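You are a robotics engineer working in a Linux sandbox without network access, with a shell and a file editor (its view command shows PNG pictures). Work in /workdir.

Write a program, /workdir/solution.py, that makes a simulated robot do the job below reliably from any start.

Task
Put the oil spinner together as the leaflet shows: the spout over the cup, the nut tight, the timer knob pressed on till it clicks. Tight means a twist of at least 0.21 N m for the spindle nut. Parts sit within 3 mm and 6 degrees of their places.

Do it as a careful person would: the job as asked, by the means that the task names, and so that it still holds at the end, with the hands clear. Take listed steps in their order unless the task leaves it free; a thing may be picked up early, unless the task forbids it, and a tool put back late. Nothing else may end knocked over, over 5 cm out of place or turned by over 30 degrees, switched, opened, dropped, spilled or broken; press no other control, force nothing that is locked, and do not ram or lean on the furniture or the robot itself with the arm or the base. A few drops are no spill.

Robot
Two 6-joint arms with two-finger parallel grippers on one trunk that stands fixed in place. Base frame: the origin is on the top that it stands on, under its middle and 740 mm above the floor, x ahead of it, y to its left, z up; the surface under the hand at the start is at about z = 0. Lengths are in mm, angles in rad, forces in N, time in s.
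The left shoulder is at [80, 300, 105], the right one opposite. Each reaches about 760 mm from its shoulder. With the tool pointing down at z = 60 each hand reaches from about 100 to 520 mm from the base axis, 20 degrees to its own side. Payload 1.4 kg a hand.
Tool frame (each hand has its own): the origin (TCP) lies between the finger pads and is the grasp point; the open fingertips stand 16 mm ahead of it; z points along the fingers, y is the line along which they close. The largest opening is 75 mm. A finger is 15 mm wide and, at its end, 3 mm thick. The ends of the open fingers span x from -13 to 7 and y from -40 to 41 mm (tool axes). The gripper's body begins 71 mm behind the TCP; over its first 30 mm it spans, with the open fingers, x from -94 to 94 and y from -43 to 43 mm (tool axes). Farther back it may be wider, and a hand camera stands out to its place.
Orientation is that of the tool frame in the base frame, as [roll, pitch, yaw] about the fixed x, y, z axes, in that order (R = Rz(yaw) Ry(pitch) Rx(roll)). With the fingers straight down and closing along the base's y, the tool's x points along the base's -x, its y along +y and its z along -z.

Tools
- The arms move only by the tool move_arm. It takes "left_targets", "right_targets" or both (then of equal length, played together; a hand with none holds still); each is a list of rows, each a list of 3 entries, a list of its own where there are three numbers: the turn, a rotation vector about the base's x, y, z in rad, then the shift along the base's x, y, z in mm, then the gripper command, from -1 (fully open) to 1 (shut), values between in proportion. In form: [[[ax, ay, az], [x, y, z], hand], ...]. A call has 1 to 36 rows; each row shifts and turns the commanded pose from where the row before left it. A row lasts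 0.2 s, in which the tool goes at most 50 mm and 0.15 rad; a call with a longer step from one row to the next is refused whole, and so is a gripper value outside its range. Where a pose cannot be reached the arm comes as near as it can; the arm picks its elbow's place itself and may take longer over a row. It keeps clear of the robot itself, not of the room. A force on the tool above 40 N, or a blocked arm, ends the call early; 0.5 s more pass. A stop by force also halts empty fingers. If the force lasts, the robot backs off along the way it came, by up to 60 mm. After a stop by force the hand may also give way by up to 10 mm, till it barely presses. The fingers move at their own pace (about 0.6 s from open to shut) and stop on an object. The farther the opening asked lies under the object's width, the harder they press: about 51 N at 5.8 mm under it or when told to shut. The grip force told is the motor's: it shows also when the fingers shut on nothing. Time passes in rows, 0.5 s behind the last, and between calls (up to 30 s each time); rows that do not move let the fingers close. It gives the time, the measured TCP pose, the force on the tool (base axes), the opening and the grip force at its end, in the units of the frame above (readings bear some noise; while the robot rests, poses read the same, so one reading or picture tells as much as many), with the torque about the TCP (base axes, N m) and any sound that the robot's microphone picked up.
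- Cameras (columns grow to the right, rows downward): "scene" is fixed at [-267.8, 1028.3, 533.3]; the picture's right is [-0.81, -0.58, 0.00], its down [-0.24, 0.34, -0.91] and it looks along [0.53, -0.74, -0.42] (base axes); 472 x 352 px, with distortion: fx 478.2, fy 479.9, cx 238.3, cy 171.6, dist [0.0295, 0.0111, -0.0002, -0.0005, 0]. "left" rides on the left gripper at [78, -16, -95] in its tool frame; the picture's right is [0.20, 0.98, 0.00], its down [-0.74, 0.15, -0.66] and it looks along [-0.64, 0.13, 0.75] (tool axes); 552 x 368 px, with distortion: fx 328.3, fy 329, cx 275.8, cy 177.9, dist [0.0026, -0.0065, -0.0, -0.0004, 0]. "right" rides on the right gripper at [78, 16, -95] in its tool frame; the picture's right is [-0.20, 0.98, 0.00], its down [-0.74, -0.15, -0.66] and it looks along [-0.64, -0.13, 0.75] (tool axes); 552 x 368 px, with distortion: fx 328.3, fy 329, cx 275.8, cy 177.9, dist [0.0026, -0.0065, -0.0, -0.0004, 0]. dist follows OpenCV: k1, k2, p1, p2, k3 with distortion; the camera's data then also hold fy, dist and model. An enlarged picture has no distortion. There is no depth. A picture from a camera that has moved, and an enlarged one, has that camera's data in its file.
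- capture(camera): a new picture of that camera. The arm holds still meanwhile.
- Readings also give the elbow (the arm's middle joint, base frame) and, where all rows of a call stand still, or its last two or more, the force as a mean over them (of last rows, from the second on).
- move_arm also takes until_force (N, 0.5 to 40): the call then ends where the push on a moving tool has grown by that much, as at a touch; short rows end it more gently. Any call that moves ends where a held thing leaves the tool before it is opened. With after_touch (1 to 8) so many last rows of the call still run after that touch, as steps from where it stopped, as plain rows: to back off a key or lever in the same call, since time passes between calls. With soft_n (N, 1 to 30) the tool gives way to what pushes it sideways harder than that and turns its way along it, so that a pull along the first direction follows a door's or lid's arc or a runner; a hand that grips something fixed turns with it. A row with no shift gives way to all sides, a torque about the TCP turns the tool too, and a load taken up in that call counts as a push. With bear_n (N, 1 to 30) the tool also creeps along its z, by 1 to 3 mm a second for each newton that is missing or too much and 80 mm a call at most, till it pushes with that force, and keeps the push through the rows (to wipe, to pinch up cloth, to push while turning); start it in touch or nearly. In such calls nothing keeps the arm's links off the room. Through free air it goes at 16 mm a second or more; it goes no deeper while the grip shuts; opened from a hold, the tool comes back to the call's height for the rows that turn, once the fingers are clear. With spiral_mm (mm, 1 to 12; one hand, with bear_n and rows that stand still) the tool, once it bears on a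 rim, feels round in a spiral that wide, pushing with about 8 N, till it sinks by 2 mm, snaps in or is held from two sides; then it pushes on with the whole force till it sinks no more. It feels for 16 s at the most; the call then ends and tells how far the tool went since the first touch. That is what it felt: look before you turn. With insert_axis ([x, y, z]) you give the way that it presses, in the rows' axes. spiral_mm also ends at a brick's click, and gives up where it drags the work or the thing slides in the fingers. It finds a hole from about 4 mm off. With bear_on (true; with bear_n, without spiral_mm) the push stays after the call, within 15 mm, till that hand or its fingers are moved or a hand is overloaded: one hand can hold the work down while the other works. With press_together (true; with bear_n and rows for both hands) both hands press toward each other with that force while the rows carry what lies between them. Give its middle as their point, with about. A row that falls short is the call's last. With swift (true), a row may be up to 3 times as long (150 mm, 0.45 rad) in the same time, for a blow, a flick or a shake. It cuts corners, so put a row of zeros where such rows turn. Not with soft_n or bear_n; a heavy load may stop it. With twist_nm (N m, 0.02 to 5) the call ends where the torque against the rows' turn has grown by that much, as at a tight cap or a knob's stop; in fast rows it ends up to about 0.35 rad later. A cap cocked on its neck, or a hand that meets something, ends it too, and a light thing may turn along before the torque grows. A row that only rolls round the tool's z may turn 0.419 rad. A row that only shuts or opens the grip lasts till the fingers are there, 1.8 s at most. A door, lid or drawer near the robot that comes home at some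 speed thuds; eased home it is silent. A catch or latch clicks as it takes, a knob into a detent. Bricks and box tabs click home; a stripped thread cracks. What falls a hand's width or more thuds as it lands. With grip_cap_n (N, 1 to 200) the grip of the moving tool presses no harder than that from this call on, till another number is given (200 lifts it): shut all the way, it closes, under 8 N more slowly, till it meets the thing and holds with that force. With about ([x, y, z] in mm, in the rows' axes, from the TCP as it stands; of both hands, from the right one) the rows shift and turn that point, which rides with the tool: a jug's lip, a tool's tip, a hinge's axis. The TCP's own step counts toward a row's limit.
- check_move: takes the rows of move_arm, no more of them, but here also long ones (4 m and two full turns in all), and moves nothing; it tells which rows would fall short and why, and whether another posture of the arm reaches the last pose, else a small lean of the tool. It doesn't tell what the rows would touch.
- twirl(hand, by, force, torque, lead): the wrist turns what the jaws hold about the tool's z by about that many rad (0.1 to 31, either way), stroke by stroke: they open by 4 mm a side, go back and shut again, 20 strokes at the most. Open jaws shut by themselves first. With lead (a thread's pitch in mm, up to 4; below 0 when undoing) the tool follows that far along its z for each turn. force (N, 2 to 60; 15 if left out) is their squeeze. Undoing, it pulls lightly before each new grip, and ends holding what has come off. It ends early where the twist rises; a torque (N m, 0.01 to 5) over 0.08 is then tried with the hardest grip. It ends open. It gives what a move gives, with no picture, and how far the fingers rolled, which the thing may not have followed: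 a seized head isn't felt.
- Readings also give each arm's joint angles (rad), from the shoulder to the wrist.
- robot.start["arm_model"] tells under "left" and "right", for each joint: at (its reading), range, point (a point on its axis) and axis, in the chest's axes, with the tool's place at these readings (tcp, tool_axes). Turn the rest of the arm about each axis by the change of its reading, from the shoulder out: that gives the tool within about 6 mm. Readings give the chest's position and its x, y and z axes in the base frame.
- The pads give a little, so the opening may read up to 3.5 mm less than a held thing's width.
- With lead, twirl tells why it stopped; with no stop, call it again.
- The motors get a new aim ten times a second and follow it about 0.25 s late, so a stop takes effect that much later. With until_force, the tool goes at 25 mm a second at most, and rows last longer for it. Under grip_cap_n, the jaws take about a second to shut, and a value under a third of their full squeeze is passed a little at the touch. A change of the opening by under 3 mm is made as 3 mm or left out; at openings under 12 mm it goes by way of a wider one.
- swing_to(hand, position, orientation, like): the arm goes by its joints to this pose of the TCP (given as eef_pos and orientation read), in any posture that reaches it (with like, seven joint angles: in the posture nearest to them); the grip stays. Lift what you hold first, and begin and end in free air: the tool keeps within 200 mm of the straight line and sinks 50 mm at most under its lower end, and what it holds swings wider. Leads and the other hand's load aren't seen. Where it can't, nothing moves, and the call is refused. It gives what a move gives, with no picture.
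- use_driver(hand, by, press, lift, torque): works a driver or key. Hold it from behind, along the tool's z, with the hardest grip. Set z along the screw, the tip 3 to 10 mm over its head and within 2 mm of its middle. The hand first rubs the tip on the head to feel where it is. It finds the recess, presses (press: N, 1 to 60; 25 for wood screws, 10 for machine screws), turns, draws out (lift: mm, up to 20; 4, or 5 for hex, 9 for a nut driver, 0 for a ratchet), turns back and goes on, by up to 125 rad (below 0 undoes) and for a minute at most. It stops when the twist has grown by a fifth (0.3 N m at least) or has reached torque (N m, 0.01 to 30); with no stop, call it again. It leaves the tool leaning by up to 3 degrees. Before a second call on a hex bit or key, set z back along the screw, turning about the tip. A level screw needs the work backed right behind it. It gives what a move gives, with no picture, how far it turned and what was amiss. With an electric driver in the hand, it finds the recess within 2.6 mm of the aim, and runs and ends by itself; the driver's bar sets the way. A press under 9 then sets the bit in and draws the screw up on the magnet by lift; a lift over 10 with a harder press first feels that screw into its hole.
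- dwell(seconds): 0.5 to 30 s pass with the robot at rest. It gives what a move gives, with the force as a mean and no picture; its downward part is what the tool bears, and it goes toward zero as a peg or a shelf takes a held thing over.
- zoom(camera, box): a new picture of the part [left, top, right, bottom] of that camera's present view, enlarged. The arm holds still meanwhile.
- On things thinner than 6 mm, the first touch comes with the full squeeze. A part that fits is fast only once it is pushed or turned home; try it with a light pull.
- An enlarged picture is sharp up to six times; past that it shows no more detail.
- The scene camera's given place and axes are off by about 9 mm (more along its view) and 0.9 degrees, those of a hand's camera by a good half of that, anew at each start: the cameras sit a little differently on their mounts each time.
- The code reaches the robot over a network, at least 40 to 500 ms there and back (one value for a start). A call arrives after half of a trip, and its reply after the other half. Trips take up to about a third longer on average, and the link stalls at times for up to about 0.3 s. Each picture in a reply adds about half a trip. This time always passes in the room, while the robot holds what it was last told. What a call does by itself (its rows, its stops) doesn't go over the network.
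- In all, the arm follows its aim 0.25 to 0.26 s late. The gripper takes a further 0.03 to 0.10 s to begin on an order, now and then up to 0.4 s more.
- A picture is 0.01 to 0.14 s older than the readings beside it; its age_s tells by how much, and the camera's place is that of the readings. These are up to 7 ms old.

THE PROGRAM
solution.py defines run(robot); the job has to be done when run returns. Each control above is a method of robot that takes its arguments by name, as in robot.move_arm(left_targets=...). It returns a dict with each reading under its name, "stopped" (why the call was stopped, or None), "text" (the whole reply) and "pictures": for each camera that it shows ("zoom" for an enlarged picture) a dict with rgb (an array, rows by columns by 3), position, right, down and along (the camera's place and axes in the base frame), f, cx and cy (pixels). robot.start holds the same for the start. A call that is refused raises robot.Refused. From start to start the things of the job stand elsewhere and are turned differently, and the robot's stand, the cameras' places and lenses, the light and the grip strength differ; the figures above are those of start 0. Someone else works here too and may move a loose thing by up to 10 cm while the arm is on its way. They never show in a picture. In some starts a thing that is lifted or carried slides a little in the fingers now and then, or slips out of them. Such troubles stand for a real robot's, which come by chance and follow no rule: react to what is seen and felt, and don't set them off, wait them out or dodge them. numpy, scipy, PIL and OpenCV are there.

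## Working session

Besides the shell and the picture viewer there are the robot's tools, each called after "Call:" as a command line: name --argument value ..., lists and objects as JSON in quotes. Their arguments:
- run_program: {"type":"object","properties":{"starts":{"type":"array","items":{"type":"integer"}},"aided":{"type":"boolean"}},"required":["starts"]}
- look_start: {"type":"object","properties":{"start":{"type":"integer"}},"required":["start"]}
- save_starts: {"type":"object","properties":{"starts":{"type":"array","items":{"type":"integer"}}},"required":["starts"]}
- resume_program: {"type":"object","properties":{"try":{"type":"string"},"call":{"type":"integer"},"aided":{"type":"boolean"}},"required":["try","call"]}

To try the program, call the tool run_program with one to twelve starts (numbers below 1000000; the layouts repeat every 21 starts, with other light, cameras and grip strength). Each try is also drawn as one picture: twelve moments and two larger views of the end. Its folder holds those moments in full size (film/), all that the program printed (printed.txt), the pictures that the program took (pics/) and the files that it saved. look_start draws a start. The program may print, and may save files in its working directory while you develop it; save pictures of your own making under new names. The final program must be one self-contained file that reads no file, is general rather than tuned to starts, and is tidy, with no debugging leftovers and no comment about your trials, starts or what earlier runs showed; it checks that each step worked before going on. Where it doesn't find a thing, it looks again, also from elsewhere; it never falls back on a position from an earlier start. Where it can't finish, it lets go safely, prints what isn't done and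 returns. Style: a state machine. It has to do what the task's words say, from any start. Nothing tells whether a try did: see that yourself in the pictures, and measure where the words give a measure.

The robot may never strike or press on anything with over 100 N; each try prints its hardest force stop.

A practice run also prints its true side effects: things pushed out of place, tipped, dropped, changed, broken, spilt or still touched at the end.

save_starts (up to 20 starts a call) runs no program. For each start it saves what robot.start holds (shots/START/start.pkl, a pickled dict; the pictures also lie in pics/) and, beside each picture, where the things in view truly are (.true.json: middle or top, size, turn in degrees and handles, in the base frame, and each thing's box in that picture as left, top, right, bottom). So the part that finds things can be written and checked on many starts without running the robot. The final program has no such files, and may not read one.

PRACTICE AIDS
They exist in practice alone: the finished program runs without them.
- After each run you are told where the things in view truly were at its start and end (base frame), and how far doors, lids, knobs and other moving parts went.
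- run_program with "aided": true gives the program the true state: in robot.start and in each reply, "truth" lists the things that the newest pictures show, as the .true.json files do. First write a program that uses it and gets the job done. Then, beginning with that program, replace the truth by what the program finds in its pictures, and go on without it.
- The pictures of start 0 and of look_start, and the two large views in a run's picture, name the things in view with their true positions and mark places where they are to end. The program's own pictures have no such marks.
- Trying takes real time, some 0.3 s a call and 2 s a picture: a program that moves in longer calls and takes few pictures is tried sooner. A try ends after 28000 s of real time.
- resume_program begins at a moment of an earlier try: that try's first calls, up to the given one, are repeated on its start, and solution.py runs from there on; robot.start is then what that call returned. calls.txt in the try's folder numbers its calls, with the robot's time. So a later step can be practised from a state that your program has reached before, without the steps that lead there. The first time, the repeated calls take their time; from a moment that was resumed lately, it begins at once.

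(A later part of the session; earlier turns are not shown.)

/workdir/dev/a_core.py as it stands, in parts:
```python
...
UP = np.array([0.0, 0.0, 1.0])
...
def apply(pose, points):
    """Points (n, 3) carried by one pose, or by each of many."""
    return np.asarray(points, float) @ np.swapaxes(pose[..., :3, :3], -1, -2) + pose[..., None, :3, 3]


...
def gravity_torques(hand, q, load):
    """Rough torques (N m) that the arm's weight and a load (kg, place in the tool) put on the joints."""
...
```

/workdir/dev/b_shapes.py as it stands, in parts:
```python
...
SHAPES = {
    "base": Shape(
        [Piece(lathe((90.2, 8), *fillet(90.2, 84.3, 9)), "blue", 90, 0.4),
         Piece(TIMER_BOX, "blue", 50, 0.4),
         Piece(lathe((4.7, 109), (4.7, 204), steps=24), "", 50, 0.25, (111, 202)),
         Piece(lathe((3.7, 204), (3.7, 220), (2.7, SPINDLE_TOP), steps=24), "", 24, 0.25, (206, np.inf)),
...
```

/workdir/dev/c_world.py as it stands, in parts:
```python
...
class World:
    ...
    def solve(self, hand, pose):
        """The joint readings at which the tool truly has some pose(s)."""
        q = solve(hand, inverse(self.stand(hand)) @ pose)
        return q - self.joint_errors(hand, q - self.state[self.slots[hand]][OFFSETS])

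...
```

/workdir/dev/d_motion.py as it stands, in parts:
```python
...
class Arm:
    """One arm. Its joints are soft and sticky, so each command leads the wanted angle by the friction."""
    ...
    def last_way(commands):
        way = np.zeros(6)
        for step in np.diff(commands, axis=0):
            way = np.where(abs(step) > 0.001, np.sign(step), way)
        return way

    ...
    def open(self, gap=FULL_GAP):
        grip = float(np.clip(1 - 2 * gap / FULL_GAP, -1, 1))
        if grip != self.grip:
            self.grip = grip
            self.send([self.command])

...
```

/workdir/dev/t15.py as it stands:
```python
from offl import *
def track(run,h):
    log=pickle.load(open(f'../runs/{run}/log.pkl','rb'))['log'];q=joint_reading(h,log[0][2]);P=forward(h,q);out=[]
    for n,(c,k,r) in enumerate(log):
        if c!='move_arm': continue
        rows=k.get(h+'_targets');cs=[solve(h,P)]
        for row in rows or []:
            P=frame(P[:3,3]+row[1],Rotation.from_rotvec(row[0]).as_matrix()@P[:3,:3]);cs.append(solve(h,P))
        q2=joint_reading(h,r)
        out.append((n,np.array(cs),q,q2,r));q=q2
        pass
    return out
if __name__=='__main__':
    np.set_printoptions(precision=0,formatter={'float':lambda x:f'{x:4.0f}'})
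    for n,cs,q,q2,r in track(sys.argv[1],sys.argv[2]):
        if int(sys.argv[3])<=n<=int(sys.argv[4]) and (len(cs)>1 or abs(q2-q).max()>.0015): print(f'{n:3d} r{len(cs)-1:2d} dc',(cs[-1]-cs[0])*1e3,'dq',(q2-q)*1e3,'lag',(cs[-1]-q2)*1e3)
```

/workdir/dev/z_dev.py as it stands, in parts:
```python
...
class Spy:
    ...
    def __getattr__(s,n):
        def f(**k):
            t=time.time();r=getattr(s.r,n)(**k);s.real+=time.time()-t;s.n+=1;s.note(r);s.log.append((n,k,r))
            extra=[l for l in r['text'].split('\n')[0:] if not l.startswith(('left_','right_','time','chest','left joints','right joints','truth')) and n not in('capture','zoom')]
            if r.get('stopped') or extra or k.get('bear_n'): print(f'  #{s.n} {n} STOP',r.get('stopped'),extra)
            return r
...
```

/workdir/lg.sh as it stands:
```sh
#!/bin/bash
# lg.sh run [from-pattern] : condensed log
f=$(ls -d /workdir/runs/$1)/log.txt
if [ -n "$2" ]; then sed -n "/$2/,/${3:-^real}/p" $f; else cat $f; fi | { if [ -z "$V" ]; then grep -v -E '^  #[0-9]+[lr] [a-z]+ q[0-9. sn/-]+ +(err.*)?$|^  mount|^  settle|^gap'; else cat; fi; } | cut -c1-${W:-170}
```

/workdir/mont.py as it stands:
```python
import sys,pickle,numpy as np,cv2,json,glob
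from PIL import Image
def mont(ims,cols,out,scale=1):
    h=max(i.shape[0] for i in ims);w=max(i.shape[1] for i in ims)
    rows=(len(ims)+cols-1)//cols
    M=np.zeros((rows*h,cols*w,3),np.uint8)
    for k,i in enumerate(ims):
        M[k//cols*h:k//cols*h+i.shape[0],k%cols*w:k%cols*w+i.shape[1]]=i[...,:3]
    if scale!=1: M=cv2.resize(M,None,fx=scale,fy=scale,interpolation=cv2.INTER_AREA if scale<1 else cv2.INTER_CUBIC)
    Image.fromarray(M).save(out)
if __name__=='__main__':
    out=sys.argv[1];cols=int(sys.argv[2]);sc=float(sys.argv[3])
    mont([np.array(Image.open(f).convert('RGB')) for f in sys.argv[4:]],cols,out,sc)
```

```bash
cd /workdir; ./lg.sh 016_start2 "== choose"; ./lg.sh 016_start15 "== choose"
```

```text
== choose base #48 t119
== fetch knob #51 t129 left lean -30 m8 rest None
  #55 move_arm STOP None ['the left forearm leant on something, up to 15 N']
  #56 move_arm STOP None ['the left forearm leant on something, up to 17 N']
  #57 move_arm STOP None ['the left forearm leant on something, up to 22 N']
  #58 move_arm STOP None ['the left forearm leant on something, up to 25 N']
  #59 move_arm STOP None ['the left forearm leant on something, up to 26 N']
  #60 move_arm STOP None ['the left forearm leant on something, up to 28 N']
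  #61 move_arm STOP None ['the left forearm leant on something, up to 32 N', 'hardest press of base, trunk or arm so far: 32 N']
  #62 move_arm STOP None ['the left forearm leant on something, up to 35 N', 'hardest press of base, trunk or arm so far: 35 N']
  #63 move_arm STOP None ['the left forearm leant on something, up to 38 N', 'hardest press of base, trunk or arm so far: 38 N']
  #64l knob q0.83 s33 n64 8/8 REJ 
knob: it is no longer where it lay
== recover knob #64 t143
  #65 move_arm STOP None ['the left forearm leant on something, up to 39 N', 'hardest press of base, trunk or arm so far: 39 N']
  #66 move_arm STOP None ['the left forearm leant on something, up to 39 N', 'hardest press of base, trunk or arm so far: 39 N']
  #67 move_arm STOP None ['the left forearm leant on something, up to 12 N', 'hardest press of base, trunk or arm so far: 39 N']
== choose knob #67 t148
  #68 move_arm STOP None ['hardest press of base, trunk or arm so far: 39 N']
  #70 move_arm STOP None ['hardest press of base, trunk or arm so far: 39 N']
  #72 move_arm STOP None ['hardest press of base, trunk or arm so far: 39 N']
  #73 move_arm STOP None ['hardest press of base, trunk or arm so far: 39 N']
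== fetch knob #74 t162 left lean -30 m8 rest None
  #75 move_arm STOP None ['hardest press of base, trunk or arm so far: 39 N']
  #76 move_arm STOP None ['hardest press of base, trunk or arm so far: 39 N']
  #78 move_arm STOP None ['hardest press of base, trunk or arm so far: 39 N']
  #80 move_arm STOP None ['hardest press of base, trunk or arm so far: 39 N']
  #82 move_arm STOP None ['hardest press of base, trunk or arm so far: 39 N']
  #83 move_arm STOP None ['hardest press of base, trunk or arm so far: 39 N']
  #84 move_arm STOP None ['hardest press of base, trunk or arm so far: 39 N']
== carry knob #85 t174
  #86 move_arm STOP None ['hardest press of base, trunk or arm so far: 39 N']
  #87 move_arm STOP None ['hardest press of base, trunk or arm so far: 39 N']
  #89 move_arm STOP None ['hardest press of base, trunk or arm so far: 39 N']
  #91 move_arm STOP None ['hardest press of base, trunk or arm so far: 39 N']
  #94 move_arm STOP None ['hardest press of base, trunk or arm so far: 39 N']
  #95 move_arm STOP None ['hardest press of base, trunk or arm so far: 39 N']
align [ 1.   0.4 -0.2 -0.3 -0.3 -0.2] doubt [0.2 0.3 0.2 0.5 0.6 4.7] ['base', 'knob']
  #98 move_arm STOP None ['hardest press of base, trunk or arm so far: 39 N']
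  #99 move_arm STOP None ['hardest press of base, trunk or arm so far: 39 N']
  #100 move_arm STOP None ['hardest press of base, trunk or arm so far: 39 N']
align [-0.5 -0.7 -0.1 -0.2  0.5  1.2] doubt [0.2 0.3 0.2 0.5 0.5 4.4] ['base', 'knob']
  #103 move_arm STOP None ['hardest press of base, trunk or arm so far: 39 N']
push 12 [-0.5 -0.3 12.1  0.1  0.5  1.2] F[-4.3  1.5  8.6] T[ 1. 16.  0.] [  2.2  11.5  18.4 -21.    3.    0.4]
[-0.6 -0.5 12.2 -0.1  0.5  0.9] ([169.0, 158.0, 80.0], 114.0, 2)
  #106 move_arm STOP None ['hardest press of base, trunk or arm so far: 39 N']
push 17 [-0.6 -0.6 11.8 -0.2  0.7  1. ] F[-6.5  1.9  9.5] T[ 8. 18.  1.] [  1.2  12.7  35.1 -43.6   3.9   2.3]
  #107 move_arm STOP None ['hardest press of base, trunk or arm so far: 39 N']
push 22 [-0.6 -0.9 10.9 -0.1  0.7  0.7] F[-11.8   2.6  15.4] T[13. 28.  5.] [  3.3  23.8  45.6 -62.6  -9.1  -6.5]
[-0.4 -0.4 11.5 -0.   0.8  0.6] ([169.0, 158.0, 80.0], 114.0, 2)
  #110 move_arm STOP None ['hardest press of base, trunk or arm so far: 39 N']
push 27 [-2.9  0.3  9.4  0.1  1.9  0.3] F[-12.4   3.3  16.6] T[11. 27. -3.] [ 12.6  25.9  47.2 -68.1 -29.3  -4. ]
  #111 move_arm STOP None ['hardest press of base, trunk or arm so far: 39 N']
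push 32 [-4.8  1.5  6.8  0.5  2.8  0.3] F[-12.5   3.1  16.6] T[15. 17.  0.] [ 13.4  25.5  47.4 -69.1 -47.3   0.6]
[  0.5  -1.4  12.1 -12.1 -25.7  -5.8] ([173.0, 157.0, 76.0], 109.0, 30)
  #114 move_arm STOP None ['hardest press of base, trunk or arm so far: 39 N']
push 37 [  0.7  -1.6  11.6 -12.  -25.4  -5.9] F[-16.5   4.3  20.5] T[22. 23.  4.] [ 19.   31.   61.7 -92.1 -55.2  -3.5]
  #115 move_arm STOP None ['hardest press of base, trunk or arm so far: 39 N']
push 42 [  0.1  -1.4  11.5 -12.1 -25.   -6.2] F[-18.8   6.2  22.7] T[26. 22.  5.] [  21.6   42.7   72.6 -114.1  -62.5   -6.5]
[  0.3  -0.8  10.2 -12.  -24.1  -5.3] ([173.0, 157.0, 76.0], 108.0, 30)
  #118 move_arm STOP None ['hardest press of base, trunk or arm so far: 39 N']
push 47 [  0.   -0.7  10.4 -12.  -23.8  -5.3] F[-20.3   5.   24.3] T[21. 25.  6.] [  22.7   49.3   87.9 -138.   -66.5    1.3]
  #119 move_arm STOP None ["left hand out of reach, approached as far as the arm can: row 9 (row 9: the arm would meet the robot's body; short by 3.0 mm and 0.0 rad)", 'h
the left arm stopped: out of reach
[  0.1  -0.6  10.2 -12.6 -24.4  -4.2] ([174.0, 157.0, 76.0], 108.0, 31)
  #122 move_arm STOP None ['hardest press of base, trunk or arm so far: 39 N']
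  #123 move_arm STOP None ['hardest press of base, trunk or arm so far: 39 N']
  #124 move_arm STOP None ['hardest press of base, trunk or arm so far: 39 N']
  #125 move_arm STOP None ['hardest press of base, trunk or arm so far: 39 N']
  #126 move_arm STOP None ['hardest press of base, trunk or arm so far: 39 N']
  #127 move_arm STOP None ['hardest press of base, trunk or arm so far: 39 N']
  #128r knob q0.06 s0 n84 0/1 REJ 
  #129l knob q0.22 s4 n70 3/1 REJ 
after [ -0.2  -0.3  12.  -12.3 -24.3  -4.5] ([169.0, 158.0, 72.0], 108.0, 0)
== choose knob #129 t238
  #130 move_arm STOP None ['hardest press of base, trunk or arm so far: 39 N']
  #131 move_arm STOP None ['hardest press of base, trunk or arm so far: 39 N']
  #132 move_arm STOP None ['hardest press of base, trunk or arm so far: 39 N']
== fetch nut #133 t251 left lean 40 m13 rest None
  #134 move_arm STOP None ['hardest press of base, trunk or arm so far: 39 N']
  #135 move_arm STOP None ['hardest press of base, trunk or arm so far: 39 N']
  #137 move_arm STOP None ['hardest press of base, trunk or arm so far: 39 N']
  #138 move_arm STOP None ['hardest press of base, trunk or arm so far: 39 N']
  #139 move_arm STOP None ['hardest press of base, trunk or arm so far: 39 N']
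  #140 move_arm STOP None ['hardest press of base, trunk or arm so far: 39 N']
  #141 move_arm STOP None ['hardest press of base, trunk or arm so far: 39 N']
  #143 move_arm STOP None ['hardest press of base, trunk or arm so far: 39 N']
  #145 move_arm STOP None ['hardest press of base, trunk or arm so far: 39 N']
  #146 move_arm STOP None ['hardest press of base, trunk or arm so far: 39 N']
  #147 move_arm STOP None ['hardest press of base, trunk or arm so far: 39 N']
  #148 move_arm STOP None ['hardest press of base, trunk or arm so far: 39 N']
== carry nut #149 t270
  #150 move_arm STOP None ['hardest press of base, trunk or arm so far: 39 N']
  #152 move_arm STOP None ['hardest press of base, trunk or arm so far: 39 N']
  #153r knob q0.13 s4 n32 2/0 REJ 
  #154 move_arm STOP None ['hardest press of base, trunk or arm so far: 39 N']
  #157 move_arm STOP None ['hardest press of base, trunk or arm so far: 39 N']
  #158 move_arm STOP None ['hardest press of base, trunk or arm so far: 39 N']
  #159 move_arm STOP None ['hardest press of base, trunk or arm so far: 39 N']
align [-0.9 -0.3 -3.3 -0.1 -0.8 -2.4] doubt [0.6 1.2 0.4 0.8 0.8 9.1] ['base', 'nut']
  #162 move_arm STOP None ['hardest press of base, trunk or arm so far: 39 N']
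  #165 move_arm STOP None ['hardest press of base, trunk or arm so far: 39 N']
  #166 move_arm STOP None ['hardest press of base, trunk or arm so far: 39 N']
  #167 move_arm STOP None ['hardest press of base, trunk or arm so far: 39 N']
  #168 move_arm STOP None ['hardest press of base, trunk or arm so far: 39 N']
  #169 move_arm STOP None ['hardest press of base, trunk or arm so far: 39 N']
  #170 move_arm STOP None ['hardest press of base, trunk or arm so far: 39 N']
  #171 move_arm STOP None ['hardest press of base, trunk or arm so far: 39 N']
align [-0.7  0.3 -1.3  0.8 -0.6 -2.9] doubt [0.3 0.3 0.3 0.3 0.3 6. ] ['base', 'nut']
  #174 move_arm STOP None ['hardest press of base, trunk or arm so far: 39 N']
down 11 lag 3.8 [-2.   1.8 14.6  1.3 -0.2 -2.9] F[ 0.6 -1.4  1.4] T[2. 2. 0.]
  #175 move_arm STOP None ['hardest press of base, trunk or arm so far: 39 N']
down 14 lag 5.3 [-2.5  2.3 13.1  1.5 -0.1 -2.9] F[-0.2 -0.6  1. ] T[ 1. -1.  3.]
[-2.6  2.5 13.   1.5 -0.2 -2.1] ([287.0, 178.0, 236.0], 83.0, 2)
first 78.0
  #178 move_arm STOP None ['hardest press of base, trunk or arm so far: 39 N']
(None, array([ 1.8,  1. ,  5.2, -3.5,  2. ,  0.4]), 13) F[-1.2 -0.3 -1.3] T[4. 0. 3.]
[  3.8   6.4  16.3   5.6  -1.2 -81.1] ([283.0, 174.0, 239.0], 5.0, 5)
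  #181 move_arm STOP None ['heard: thud', 'hardest press of base, trunk or arm so far: 39 N']
stroke 45.0 18.00000000000001 -78.0
  #182 move_arm STOP None ['hardest press of base, trunk or arm so far: 39 N']
  #183 move_arm STOP None ['hardest press of base, trunk or arm so far: 39 N']
  #184 move_arm STOP None ['hardest press of base, trunk or arm so far: 39 N']
  #185 move_arm STOP None ['hardest press of base, trunk or arm so far: 39 N']
  #186 move_arm STOP None ['hardest press of base, trunk or arm so far: 39 N']
  #187 move_arm STOP None ['hardest press of base, trunk or arm so far: 39 N']
  #188 move_arm STOP None ['hardest press of base, trunk or arm so far: 39 N']
  #189 move_arm STOP None ['hardest press of base, trunk or arm so far: 39 N']
  #190 move_arm STOP None ['hardest press of base, trunk or arm so far: 39 N']
  #191 move_arm STOP None ['hardest press of base, trunk or arm so far: 39 N']
  #192 move_arm STOP None ['hardest press of base, trunk or arm so far: 39 N']
S 0 0.0 (None, array([20.4,  1.3,  9.1, -4. , -2.9,  0.1]), 13) F[-1.8 -1.7 -1.5] T[ 2. -3.  5.]
  #193 move_arm STOP None ['hardest press of base, trunk or arm so far: 39 N']
  #194r nut q0.00 s0 n68 0/0/0 REJ 
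    336.4 [ 4.6  6.9 16.6  5.7 -1.1] ([264.0, 152.0, 97.0], -49.0, 180)
  #195 move_arm STOP None ['hardest press of base, trunk or arm so far: 39 N']
  #196 move_arm STOP None ['hardest press of base, trunk or arm so far: 39 N']
  #197 move_arm STOP None ['hardest press of base, trunk or arm so far: 39 N']
  #198 move_arm STOP None ['hardest press of base, trunk or arm so far: 39 N']
  #199 move_arm STOP None ['hardest press of base, trunk or arm so far: 39 N']
  #200 move_arm STOP None ['hardest press of base, trunk or arm so far: 39 N']
  #201 move_arm STOP None ['hardest press of base, trunk or arm so far: 39 N']
  #202 move_arm STOP None ['hardest press of base, trunk or arm so far: 39 N']
  #203 move_arm STOP None ['hardest press of base, trunk or arm so far: 39 N']
  #204 move_arm STOP None ['hardest press of base, trunk or arm so far: 39 N']
  #205 move_arm STOP None ['hardest press of base, trunk or arm so far: 39 N']
S 1 0.0 (None, array([18.7,  1.7,  9.6, -4.1, -2.4,  0.3]), 13) F[-1.4 -1.1 -2.8] T[3. 0. 3.]
  #206 move_arm STOP None ['hardest press of base, trunk or arm so far: 39 N']
  #207r nut q0.00 s0 n68 0/0/0 REJ 
    357.1 [ 4.6  6.9 16.6  5.7 -1.1] ([264.0, 152.0, 97.0], -49.0, 180)
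  #208 move_arm STOP None ['hardest press of base, trunk or arm so far: 39 N']
  #209 move_arm STOP None ['hardest press of base, trunk or arm so far: 39 N']
  #210 move_arm STOP None ['hardest press of base, trunk or arm so far: 39 N']
  #211 move_arm STOP None ['hardest press of base, trunk or arm so far: 39 N']
  #212 move_arm STOP None ['hardest press of base, trunk or arm so far: 39 N']
  #213 move_arm STOP None ['hardest press of base, trunk or arm so far: 39 N']
  #214 move_arm STOP None ['hardest press of base, trunk or arm so far: 39 N']
  #215 move_arm STOP None ['hardest press of base, trunk or arm so far: 39 N']
  #216 move_arm STOP None ['hardest press of base, trunk or arm so far: 39 N']
  #217 move_arm STOP None ['hardest press of base, trunk or arm so far: 39 N']
  #218 move_arm STOP None ['hardest press of base, trunk or arm so far: 39 N']
S 2 0.0 (None, array([21.6, -0.2, 10.2, -4.3, -3. ,  0.3]), 13) F[-0.4 -1.5 -2. ] T[ 5. -3.  4.]
  #219 move_arm STOP None ['hardest press of base, trunk or arm so far: 39 N']
  #220r nut q0.00 s0 n70 0/0/0 REJ 
    377.5 [ 4.6  6.9 16.7  5.7 -1.1] ([264.0, 152.0, 97.0], -49.0, 180)
  #221 move_arm STOP None ['hardest press of base, trunk or arm so far: 39 N']
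  #222 move_arm STOP None ['hardest press of base, trunk or arm so far: 39 N']
  #223 move_arm STOP None ['hardest press of base, trunk or arm so far: 39 N']
  #224 move_arm STOP None ['hardest press of base, trunk or arm so far: 39 N']
  #225 move_arm STOP None ['hardest press of base, trunk or arm so far: 39 N']
  #226 move_arm STOP None ['hardest press of base, trunk or arm so far: 39 N']
  #227 move_arm STOP None ['hardest press of base, trunk or arm so far: 39 N']
  #228 move_arm STOP None ['hardest press of base, trunk or arm so far: 39 N']
  #229 move_arm STOP None ['hardest press of base, trunk or arm so far: 39 N']
  #230 move_arm STOP None ['hardest press of base, trunk or arm so far: 39 N']
  #231 move_arm STOP None ['hardest press of base, trunk or arm so far: 39 N']
S 3 0.0 (None, array([19.1,  0.9, 10. , -4.3, -2.8,  0.4]), 13) F[-0.8 -0.8 -1.8] T[ 1. -3.  5.]
  #232 move_arm STOP None ['hardest press of base, trunk or arm so far: 39 N']
  #233r nut q0.00 s0 n67 0/0/0 REJ 
    398.1 [ 4.6  6.9 16.7  5.7 -1.2] ([264.0, 152.0, 97.0], -49.0, 180)
  #234 move_arm STOP None ['hardest press of base, trunk or arm so far: 39 N']
  #235 move_arm STOP None ['hardest press of base, trunk or arm so far: 39 N']
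  #236 move_arm STOP None ['hardest press of base, trunk or arm so far: 39 N']
  #237 move_arm STOP None ['hardest press of base, trunk or arm so far: 39 N']
  #238 move_arm STOP None ['hardest press of base, trunk or arm so far: 39 N']
  #239 move_arm STOP None ['hardest press of base, trunk or arm so far: 39 N']
  #240 move_arm STOP None ['hardest press of base, trunk or arm so far: 39 N']
  #241 move_arm STOP None ['hardest press of base, trunk or arm so far: 39 N']
  #242 move_arm STOP None ['hardest press of base, trunk or arm so far: 39 N']
  #243 move_arm STOP None ['hardest press of base, trunk or arm so far: 39 N']
  #244 move_arm STOP None ['hardest press of base, trunk or arm so far: 39 N']
S 4 0.0 (None, array([20.2,  1.9, 10.5, -4.3, -3.3,  0.3]), 13) F[-0.7 -1.4 -1.6] T[ 1. -3.  3.]
  #245 move_arm STOP None ['hardest press of base, trunk or arm so far: 39 N']
  #246r nut q0.00 s0 n69 0/0/0 REJ 
    419.0 [ 4.6  6.9 16.7  5.7 -1.2] ([264.0, 152.0, 97.0], -49.0, 180)
  #247 move_arm STOP None ['hardest press of base, trunk or arm so far: 39 N']
  #248 move_arm STOP None ['hardest press of base, trunk or arm so far: 39 N']
  #249 move_arm STOP None ['hardest press of base, trunk or arm so far: 39 N']
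  #250 move_arm STOP None ['hardest press of base, trunk or arm so far: 39 N']
  #251 move_arm STOP None ['hardest press of base, trunk or arm so far: 39 N']
  #252 move_arm STOP None ['hardest press of base, trunk or arm so far: 39 N']
  #253 move_arm STOP None ['hardest press of base, trunk or arm so far: 39 N']
  #254 move_arm STOP None ['hardest press of base, trunk or arm so far: 39 N']
  #255 move_arm STOP None ['hardest press of base, trunk or arm so far: 39 N']
  #256 move_arm STOP None ['hardest press of base, trunk or arm so far: 39 N']
  #257 move_arm STOP None ['hardest press of base, trunk or arm so far: 39 N']
S 5 0.0 (None, array([19.7,  0.3, 10.1, -4.6, -2.6,  0.1]), 13) F[-0.6 -0.6 -1. ] T[-1. -2.  1.]
  #258 move_arm STOP None ['hardest press of base, trunk or arm so far: 39 N']
  #259r nut q0.00 s0 n69 0/0/0 REJ 
    439.4 [ 4.6  6.9 16.7  5.7 -1.2] ([264.0, 152.0, 97.0], -49.0, 180)
  #260 move_arm STOP None ['hardest press of base, trunk or arm so far: 39 N']
  #261 move_arm STOP None ['hardest press of base, trunk or arm so far: 39 N']
  #262 move_arm STOP None ['hardest press of base, trunk or arm so far: 39 N']
  #263 move_arm STOP None ['hardest press of base, trunk or arm so far: 39 N']
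  #264 move_arm STOP None ['hardest press of base, trunk or arm so far: 39 N']
  #265 move_arm STOP None ['hardest press of base, trunk or arm so far: 39 N']
  #266 move_arm STOP None ['hardest press of base, trunk or arm so far: 39 N']
  #267 move_arm STOP None ['hardest press of base, trunk or arm so far: 39 N']
  #268 move_arm STOP None ['hardest press of base, trunk or arm so far: 39 N']
  #269 move_arm STOP None ['hardest press of base, trunk or arm so far: 39 N']
  #270 move_arm STOP None ['hardest press of base, trunk or arm so far: 39 N']
S 6 0.0 (None, array([20.3,  0.9,  9.7, -4.3, -3.2,  0.6]), 13) F[-1.1 -1.  -1.3] T[ 4. -3.  4.]
  #271 move_arm STOP None ['hardest press of base, trunk or arm so far: 39 N']
  #272r nut q0.00 s0 n65 0/0/0 REJ 
    460.3 [ 4.6  6.9 16.7  5.7 -1.2] ([264.0, 152.0, 97.0], -49.0, 180)
  #273 move_arm STOP None ['hardest press of base, trunk or arm so far: 39 N']
  #274 move_arm STOP None ['hardest press of base, trunk or arm so far: 39 N']
  #275 move_arm STOP None ['hardest press of base, trunk or arm so far: 39 N']
  #276 move_arm STOP None ['hardest press of base, trunk or arm so far: 39 N']
  #277 move_arm STOP None ['hardest press of base, trunk or arm so far: 39 N']
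  #278 move_arm STOP None ['hardest press of base, trunk or arm so far: 39 N']
  #279 move_arm STOP None ['hardest press of base, trunk or arm so far: 39 N']
  #280 move_arm STOP None ['hardest press of base, trunk or arm so far: 39 N']
  #281 move_arm STOP None ['hardest press of base, trunk or arm so far: 39 N']
  #282 move_arm STOP None ['hardest press of base, trunk or arm so far: 39 N']
  #283 move_arm STOP None ['hardest press of base, trunk or arm so far: 39 N']
S 7 0.0 (None, array([20.2,  1.1, 10.8, -4.7, -2.8,  0.4]), 13) F[-1.8 -0.4 -1.8] T[4. 0. 1.]
  #284 move_arm STOP None ['hardest press of base, trunk or arm so far: 39 N']
  #285r nut q0.01 s0 n72 0/0/0 REJ 
    481.0 [ 4.6  6.8 16.8  5.7 -1.2] ([264.0, 152.0, 97.0], -49.0, 180)
  #286 move_arm STOP None ['hardest press of base, trunk or arm so far: 39 N']
  #287 move_arm STOP None ['hardest press of base, trunk or arm so far: 39 N']
  #288 move_arm STOP None ['hardest press of base, trunk or arm so far: 39 N']
  #289 move_arm STOP None ['hardest press of base, trunk or arm so far: 39 N']
  #290 move_arm STOP None ['hardest press of base, trunk or arm so far: 39 N']
  #291 move_arm STOP None ['hardest press of base, trunk or arm so far: 39 N']
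  #292 move_arm STOP None ['hardest press of base, trunk or arm so far: 39 N']
  #293 move_arm STOP None ['hardest press of base, trunk or arm so far: 39 N']
  #294 move_arm STOP None ['hardest press of base, trunk or arm so far: 39 N']
  #295 move_arm STOP None ['hardest press of base, trunk or arm so far: 39 N']
  #296 move_arm STOP None ['hardest press of base, trunk or arm so far: 39 N']
S 8 0.0 (None, array([24.4,  0.1, 10.5, -4.8, -3.9,  0.1]), 13) F[-0.5 -0.8 -1.2] T[ 3. -2.  3.]
  #297 move_arm STOP None ['hardest press of base, trunk or arm so far: 39 N']
  #298r nut q0.01 s0 n70 0/0/0 REJ 
    501.8 [ 4.6  6.8 16.8  5.7 -1.2] ([264.0, 152.0, 97.0], -49.0, 180)
== finish nut #298 t502
  #299 move_arm STOP None ['hardest press of base, trunk or arm so far: 39 N']
  #300 move_arm STOP None ['hardest press of base, trunk or arm so far: 39 N']
  #301 move_arm STOP None ['hardest press of base, trunk or arm so far: 39 N']
  #302 move_arm STOP None ['hardest press of base, trunk or arm so far: 39 N']
The oil spinner is put together.
real 655s (robot 637) cpu 20 calls 302 pics 77
== choose base #34 t80
== fetch knob #37 t90 left lean -40 m4 rest None
== carry knob #47 t100
align [ 0.8  0.7 -2.2  0.6 -0.3  0.4] doubt [0.3 0.3 0.2 0.5 0.5 4.6] ['base', 'knob']
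align [ 0.3  0.8 -2.   0.5 -0.6  0.1] doubt [0.2 0.2 0.2 0.5 0.4 4.3] ['base', 'knob']
align [ 0.2  0.  -0.9 -0.1 -1.1 -0.5] doubt [0.2 0.2 0.2 0.4 0.4 4.1] ['base', 'knob']
descend 14.0 [ 2.9 -0.1  4.9 -0.1 -1.6 -0.4] F[-0.7 -0.4 -0.5] T[1. 2. 2.]
  #71 move_arm STOP None ['the left tool went since the first touch: [0.4, -0.2, -0.6]']
spiral 140.7 [-0.4 -4.6  2.1 -2.6  0.4  0.7] F[-1.9  6.   9.2] T[17. 15.  0.]
  #72r base q0.47 s39 n35 5/4 REJ 
[ 2.4 -0.6  5.2  0.1 -2.   7.1] ([446.0, 123.0, 72.0], 10.0, 1)
  #78r knob q0.13 s5 n65 1/1 REJ 
  #79l knob q0.07 s0 n34 0/1 REJ 
after [ 3.1 -9.6 -5.1  1.  -3.1  5.4] ([447.0, 124.0, 72.0], 9.0, 0)
== choose knob #79 t147
== fetch nut #83 t160 left lean 45 m13 rest None
  #85 move_arm STOP None ['left hand out of reach, approached as far as the arm can: row 10 (row 10: the arm would meet the other arm; short by 8.0 mm and 0.07 rad)']
nut: the left arm stopped: out of reach
== recover nut #85 t164
== choose nut #86 t165
== fetch nut #89 t169 left lean 45 m13 rest None
  #91 move_arm STOP None ['left hand out of reach, approached as far as the arm can: row 10 (row 10: the arm would meet the other arm; short by 5.0 mm and 0.052 rad)']
nut: the left arm stopped: out of reach
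== recover nut #91 t172
== choose nut #92 t174
== fetch nut #95 t178 left lean 45 m10 rest None
  #98l nut q0.12 s2 n69 1/1/1 REJ 
nut: it is no longer where it lay
== recover nut #98 t183
== choose nut #99 t184
  #100 move_arm STOP None ['left hand out of reach, approached as far as the arm can: row 24 (row 24: joint 4 at its end (1 is at the shoulder); short by 11.0 mm and 0.01
nut: the left arm stopped: out of reach
== recover nut #100 t190
== choose nut #101 t191
  #102 move_arm STOP None ['left hand out of reach, approached as far as the arm can: row 3 (row 3: joint 4 at its end (1 is at the shoulder); short by 9.0 mm and 0.052 r
nut: the left arm stopped: out of reach
== recover nut #102 t192
== choose nut #102 t192
  #103 move_arm STOP None ['left hand out of reach, approached as far as the arm can: row 3 (row 3: joint 4 at its end (1 is at the shoulder); short by 10.0 mm and 0.07 r
nut: the left arm stopped: out of reach
== recover nut #103 t193
== choose nut #103 t193
  #104 move_arm STOP None ['left hand out of reach, approached as far as the arm can: row 3 (row 3: joint 4 at its end (1 is at the shoulder); short by 12.0 mm and 0.07 r
nut: the left arm stopped: out of reach
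== finish nut #104 t194
  #105 move_arm STOP None ['left hand out of reach, approached as far as the arm can: row 3 (row 3: joint 4 at its end (1 is at the shoulder); short by 11.0 mm and 0.07 r
the left arm stopped: out of reach
Not done: nut
real 212s (robot 203) cpu 10 calls 105 pics 35
```

```bash
cd /workdir; sed -i "s/('left_','right_','time','chest',/('left_','right_','time','chest','head pan','hardest',/" dev/z_dev.py; V=1 ./lg.sh 016_start18 "== carry" "== recover" | grep -v "head pan\|settle" | cut -c1-110 | grep "knob\|align"| head -20; cd runs/016_start18; python3 ../../mont.py ../../m1.png 3 0.8 o060l.jpg o061r.jpg o067l.jpg o068r.jpg o073l.jpg o074r.jpg o078l.jpg o079r.jpg film/10*.png
```

```text
== carry knob #53 t117
  #56r knob q0.42 s4 n47 3/5  err [ 0.8 -1.9  3.9] tilt 5.7/3
  #58r knob q0.56 s2 n60 6/5  err [-1.4 -1.3  1.6] tilt 3.5/8
  #60l knob q0.37 s4 n45 4/0 REJ 
  #61r knob q0.57 s1 n61 6/5  err [-1.5 -0.9  1.9] tilt 4.6/8
  #67l knob q0.36 s1 n33 4/1 REJ 
  #68r knob q0.53 s0 n59 6/5  err [-1.6 -0.7  1.1] tilt 1.8/4
align [ 1.3 -0.7 -1.5  0.9  1.5  2.1] doubt [0.3 0.3 1.2 1.  1.1 5.6] ['base', 'knob']
  #73l knob q0.63 s2 n31 6/9  err [-1.9 -6.3  7.4] tilt 4.9/4
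  #74r knob q0.52 s1 n58 6/5  err [-1.9 -1.1  7.3] tilt 4.2/4
align [ 1.2  0.1  5.7 -2.7  3.3 -0.1] doubt [0.4 0.4 1.4 0.9 1.3 8. ] ['base', 'knob']
  #78l knob q0.67 s4 n29 6/9  err [-4.8 -9.8 10.9] tilt 10.8/2
  #79r knob q0.45 s2 n65 5/4  err [-2.7 -2.9  9.3] tilt 10.2/2
align [ 0.4 -0.8  2.8 -9.   5.1 -5.3] doubt [0.3 0.4 1.1 1.4 1.3 8.2] ['base', 'knob']
  #89l knob q0.70 s4 n34 6/9  err [ -4.5 -12.6  12.2] tilt 9.6/11
  #90r knob q0.42 s7 n54 5/3 REJ 
align [ 1.2  9.   0.4 -9.   3.9 -1.6] doubt [ 1.7  3.8  1.1  1.9  2.6 10.7] ['base', 'knob']
knob: the right arm cannot reach there
== recover knob #90 t160
== carry knob #90 t160
```

View /workdir/m1.png

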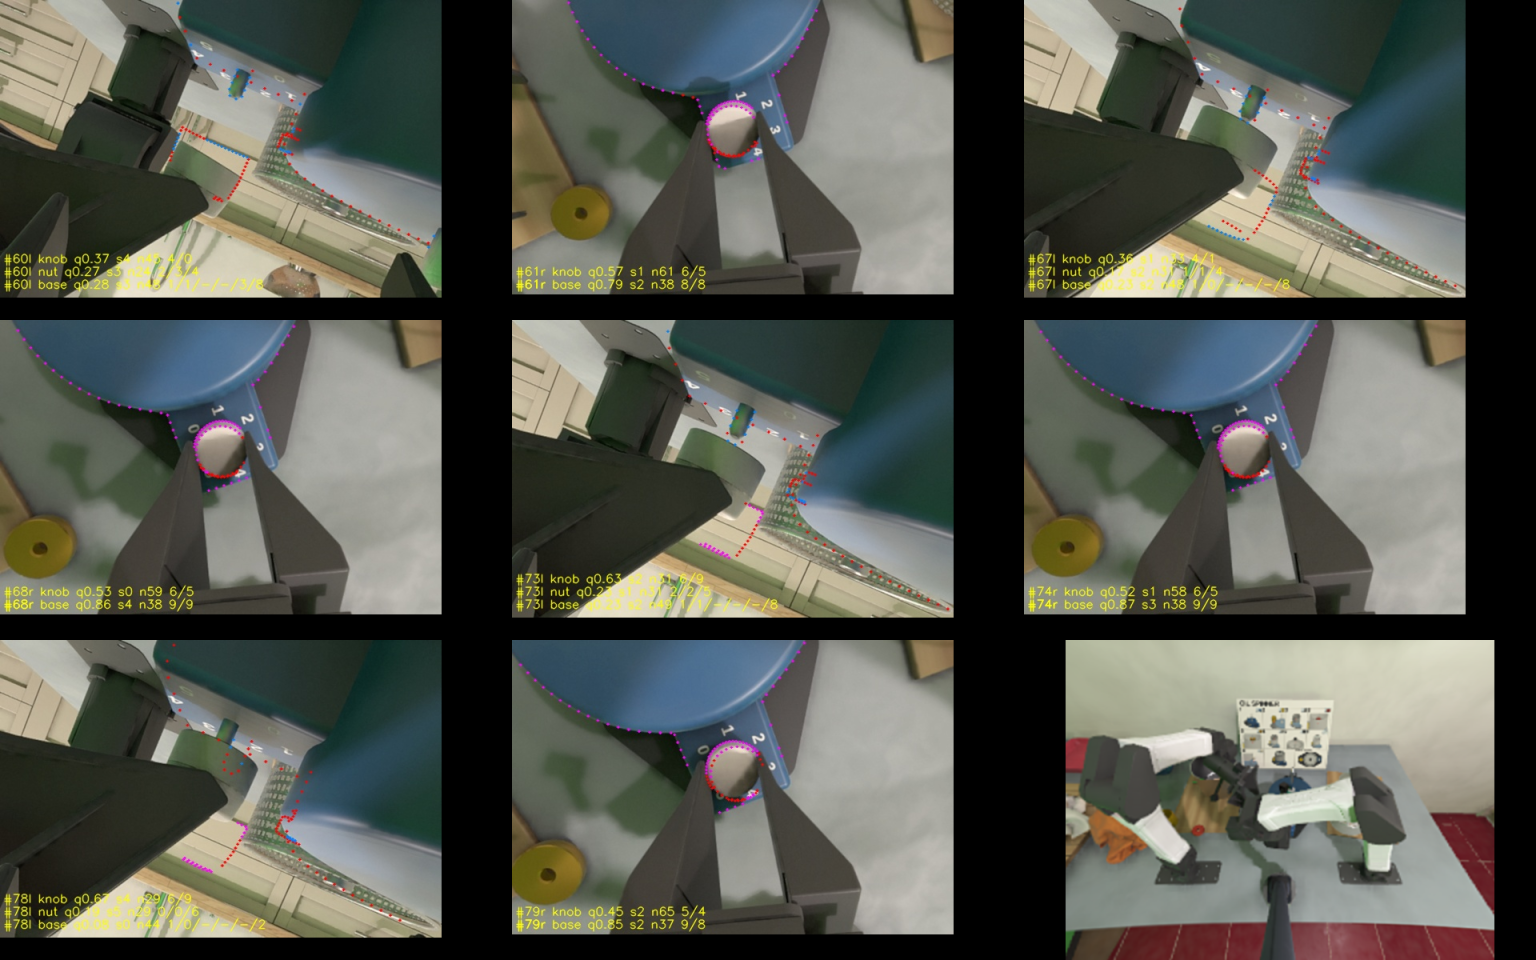

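```bash
cd /workdir/dev; cat > t26.py <<'E'
from t15 import *
np.set_printoptions(precision=1,suppress=True,linewidth=170)
def data(run,h):
    D=pickle.load(open(f'../runs/{run}/log.pkl','rb'));rows=[];P=sorted(D['pics'],key=lambda p:p[0]);way=np.zeros(6)
    for n,cs,q,q2,r in track(run,h):
        if 'out of reach' in r['text'] or r['stopped'] or 'first touch' in r['text'] or 'leant' in r['text']: break
        if len(cs)<2: continue
        snap=next((p[2] for p in P if p[0]>=n),P[-1][2]);held=next((k for k,v in snap[3].items() if v==h),None)
        if r[h+'_gripper_force']<3: held=None
        load=(SHAPES[held].mass,apply(snap[2][held],[UP*SHAPES[held].height/3])[0]) if held else (0,np.zeros(3))
        g0=gravity_torques(h,q2,(0,np.zeros(3)));g1=gravity_torques(h,q2,load)-g0;way=Arm.last_way(cs)
        rows.append((n,cs[-1]-q2,way,q2-q,g0,g1,len(cs)-1,np.linalg.norm(r[h+'_contact_force']),abs(np.diff(cs,axis=0))[-3:].max(0),q2))
    return [np.array(c) for c in zip(*rows)]
if __name__=='__main__':
  for run,h in (('013_start8','left'),('013_start0','left'),('013_start17','left'),('013_start3','left'),('016_start0','left'),('016_start15','left'),('016_start18','right')):
    n,lag,way,dq,g0,g1,rows,F,sp,q=data(run,h);print(run,len(n))
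    for j in range(6):
        m=(dq[:,j]*way[:,j]>.003)&(F<5);A=np.column_stack([np.ones(len(n)),g0[:,j],g1[:,j],way[:,j],way[:,j]*abs(g0+g1)[:,j]])[m];y=lag[m,j]*1e3
        c=np.linalg.solve(A.T@A+np.eye(5)*.01,A.T@y);res=y-A@c;small=abs(dq[m,j])<.03
        print('  j',j,m.sum(),c,'g',g0[m,j].mean().round(1),g0[m,j].std().round(1),'sd',res.std().round(1),'small',(res*way[m,j])[small].mean().round(1),res[small].std().round(1),'big',res[~small].std().round(1),'ac',np.corrcoef(res[1:],res[:-1])[0,1].round(1))
E
OMP_NUM_THREADS=1 python3 t26.py 2>&1 | grep -v Warn
```

```text
  print('  j',j,m.sum(),c,'g',g0[m,j].mean().round(1),g0[m,j].std().round(1),'sd',res.std().round(1),'small',(res*way[m,j])[small].mean().round(1),res[small].std().round(1),'big',res[~small].std().round(1),'ac',np.corrcoef(res[1:],res[:-1])[0,1].round(1))
  ret = ret.dtype.type(ret / rcount)
  ret = _var(a, axis=axis, dtype=dtype, out=out, ddof=ddof,
  arrmean = um.true_divide(arrmean, div, out=arrmean,
  ret = ret.dtype.type(ret / rcount)
  avg = a.mean(axis, **keepdims_kw)
  ret = um.true_divide(
  c = cov(x, y, rowvar, dtype=dtype)
  c *= np.true_divide(1, fact)
  c *= np.true_divide(1, fact)
013_start8 197
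  j 0 115 [1.9 0.  0.  5.2 0. ] g 0.0 0.0 sd 5.6 small -1.2 5.5 big 5.8 ac 0.1
  j 1 91 [-1.2 -0.4 -9.9  4.4  1.8] g 3.5 2.2 sd 3.8 small 0.0 3.8 big 3.7 ac 0.2
  j 2 131 [ 2.4 -1.1 -8.2  8.7  1. ] g 5.1 0.4 sd 4.9 small -1.3 4.9 big 5.0 ac 0.1
  j 3 144 [  0.8   0.2 -70.8  11.2   3.3] g 0.6 0.4 sd 9.0 small 1.5 9.0 big 9.0 ac 0.2
  j 4 77 [ -1.9   4.3 -86.7   6.8  31. ] g 0.1 0.2 sd 8.2 small -1.0 7.3 big 9.1 ac 0.2
  j 5 94 [  0.  -89.  -77.6  11.2  -0.2] g 0.0 0.0 sd 5.6 small -1.9 4.8 big 6.6 ac 0.1
013_start0 120
  j 0 52 [-1.4  0.   0.   3.9  0. ] g 0.0 0.0 sd 6.9 small 0.4 3.2 big 8.1 ac 0.0
  j 1 55 [ 4.5 -1.1 -3.8  4.3  2.2] g 3.0 2.8 sd 4.0 small -0.4 2.5 big 4.7 ac 0.4
  j 2 56 [-14.7   1.9 -11.7  11.4   0.6] g 5.1 0.6 sd 5.0 small -0.2 3.1 big 5.5 ac -0.1
  j 3 63 [ -2.3   3.3 -78.    8.6   4.1] g 0.7 0.4 sd 4.8 small 0.7 5.5 big 4.3 ac 0.2
  j 4 41 [  1.1 -13.4 -66.8   9.3  22.8] g 0.0 0.2 sd 6.3 small -0.3 1.9 big 7.3 ac -0.0
  j 5 55 [  2.1 -23.5 -77.6  11.6 -27. ] g -0.0 0.0 sd 5.9 small -0.5 4.8 big 6.5 ac 0.0
013_start17 88
  j 0 69 [0.1 0.  0.  4.4 0. ] g 0.0 0.0 sd 8.0 small -0.5 2.3 big 10.6 ac 0.1
  j 1 56 [ 2.2 -0.3 47.3  5.   1.2] g 4.4 4.0 sd 5.4 small 1.0 5.8 big 5.2 ac -0.1
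  j 2 77 [  1.1  -1.2 -35.1  12.6  -0.1] g 5.0 0.4 sd 9.7 small 1.0 5.6 big 11.2 ac -0.1
  j 3 76 [ 2.7 -3.3  3.3  8.   5.9] g 0.5 0.4 sd 6.0 small 0.2 5.7 big 6.1 ac 0.2
  j 4 49 [ 0.  12.5  1.3  0.9 70.9] g 0.1 0.1 sd 7.8 small 0.9 5.4 big 8.5 ac 0.1
  j 5 54 [  0.5 -54.1  -0.    9.5  -1.9] g -0.0 0.0 sd 5.0 small -1.2 3.9 big 5.4 ac -0.1
013_start3 72
  j 0 48 [-17.2   0.    0.   26.    0. ] g 0.0 0.0 sd 131.0 small -13.4 19.3 big 152.8 ac -0.0
  j 1 54 [ 0.1 -0.4  7.9  1.2  2.7] g 3.1 2.9 sd 3.4 small -0.1 3.2 big 3.5 ac 0.2
  j 2 52 [ -7.1   0.7 -16.  -15.2   5.7] g 5.1 0.5 sd 4.6 small 1.2 6.0 big 3.7 ac 0.1
  j 3 57 [-0.1 -0.7  1.7  6.6  8.4] g 0.6 0.3 sd 4.7 small 1.6 5.0 big 4.4 ac -0.0
  j 4 43 [ 14.5 148.   -3.8   4.3 215.1] g 0.0 0.2 sd 101.9 small -21.9 43.2 big 115.3 ac 0.0
  j 5 45 [   9.8 -627.8    0.    21.4  524.4] g -0.0 0.0 sd 83.3 small -8.0 10.2 big 94.2 ac -0.0
016_start0 109
  j 0 47 [-2.8  0.   0.   2.4  0. ] g 0.0 0.0 sd 5.8 small -1.1 2.5 big 6.4 ac 0.2
  j 1 47 [  1.   -0.4 -10.5   4.9   1.8] g 4.0 2.5 sd 4.5 small 0.4 5.5 big 4.0 ac 0.1
  j 2 50 [ 2.3 -1.3  5.5 12.3  0.6] g 4.9 0.5 sd 5.7 small -0.3 6.4 big 5.4 ac 0.2
  j 3 57 [  3.3  -1.6 -30.6  11.3   5.3] g 0.4 0.5 sd 8.1 small -2.8 9.5 big 7.1 ac 0.5
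  j 4 53 [  1.   -9.8 -38.5  10.2  14.8] g 0.1 0.2 sd 4.9 small -1.2 6.7 big 4.1 ac -0.1
  j 5 58 [ -0.6 -60.1  -0.6  13.6 -31.8] g -0.0 0.0 sd 7.5 small -5.2 6.4 big 7.8 ac 0.1
016_start15 1
  j 0 1 [3.8 0.  0.  3.8 0. ] g 0.0 0.0 sd 0.0 small nan nan big 0.0 ac nan
  j 1 0 [0. 0. 0. 0. 0.] g nan nan sd nan small nan nan big nan ac nan
  j 2 1 [-0.4 -1.9  0.   0.4  1.9] g 4.4 0.0 sd 0.0 small nan nan big 0.0 ac nan
  j 3 1 [-1.1 -0.8  0.  -1.1 -0.8] g 0.8 0.0 sd 0.0 small nan nan big 0.0 ac nan
  j 4 1 [-10.1  -3.2   0.   10.1   3.2] g 0.3 0.0 sd 0.0 small nan nan big 0.0 ac nan
  j 5 1 [-6.4 -0.   0.   6.4  0. ] g 0.0 0.0 sd 0.0 small nan nan big 0.0 ac nan
016_start18 50
  j 0 22 [-1.   0.   0.   4.7  0. ] g 0.0 0.0 sd 12.0 small 0.1 1.2 big 14.5 ac 0.0
  j 1 26 [ 0.9 -0.8 30.   4.9  1.9] g 4.6 3.8 sd 2.4 small -0.1 2.3 big 2.4 ac -0.3
  j 2 23 [-12.4   2.1 -25.8 -10.4   4.6] g 4.8 0.5 sd 4.2 small -4.7 6.5 big 3.6 ac -0.4
  j 3 31 [  4.3  -5.6 -40.4   3.1   5.7] g 0.3 0.7 sd 6.6 small -2.3 8.7 big 4.8 ac 0.4
  j 4 26 [  0.8 -13.9   3.5  15.9   4.9] g 0.0 0.2 sd 7.8 small -1.8 3.0 big 9.2 ac 0.0
  j 5 35 [ -1.7  28.   -8.9  10.7 -46.6] g 0.0 0.0 sd 7.9 small 2.0 3.0 big 10.0 ac 0.1
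```

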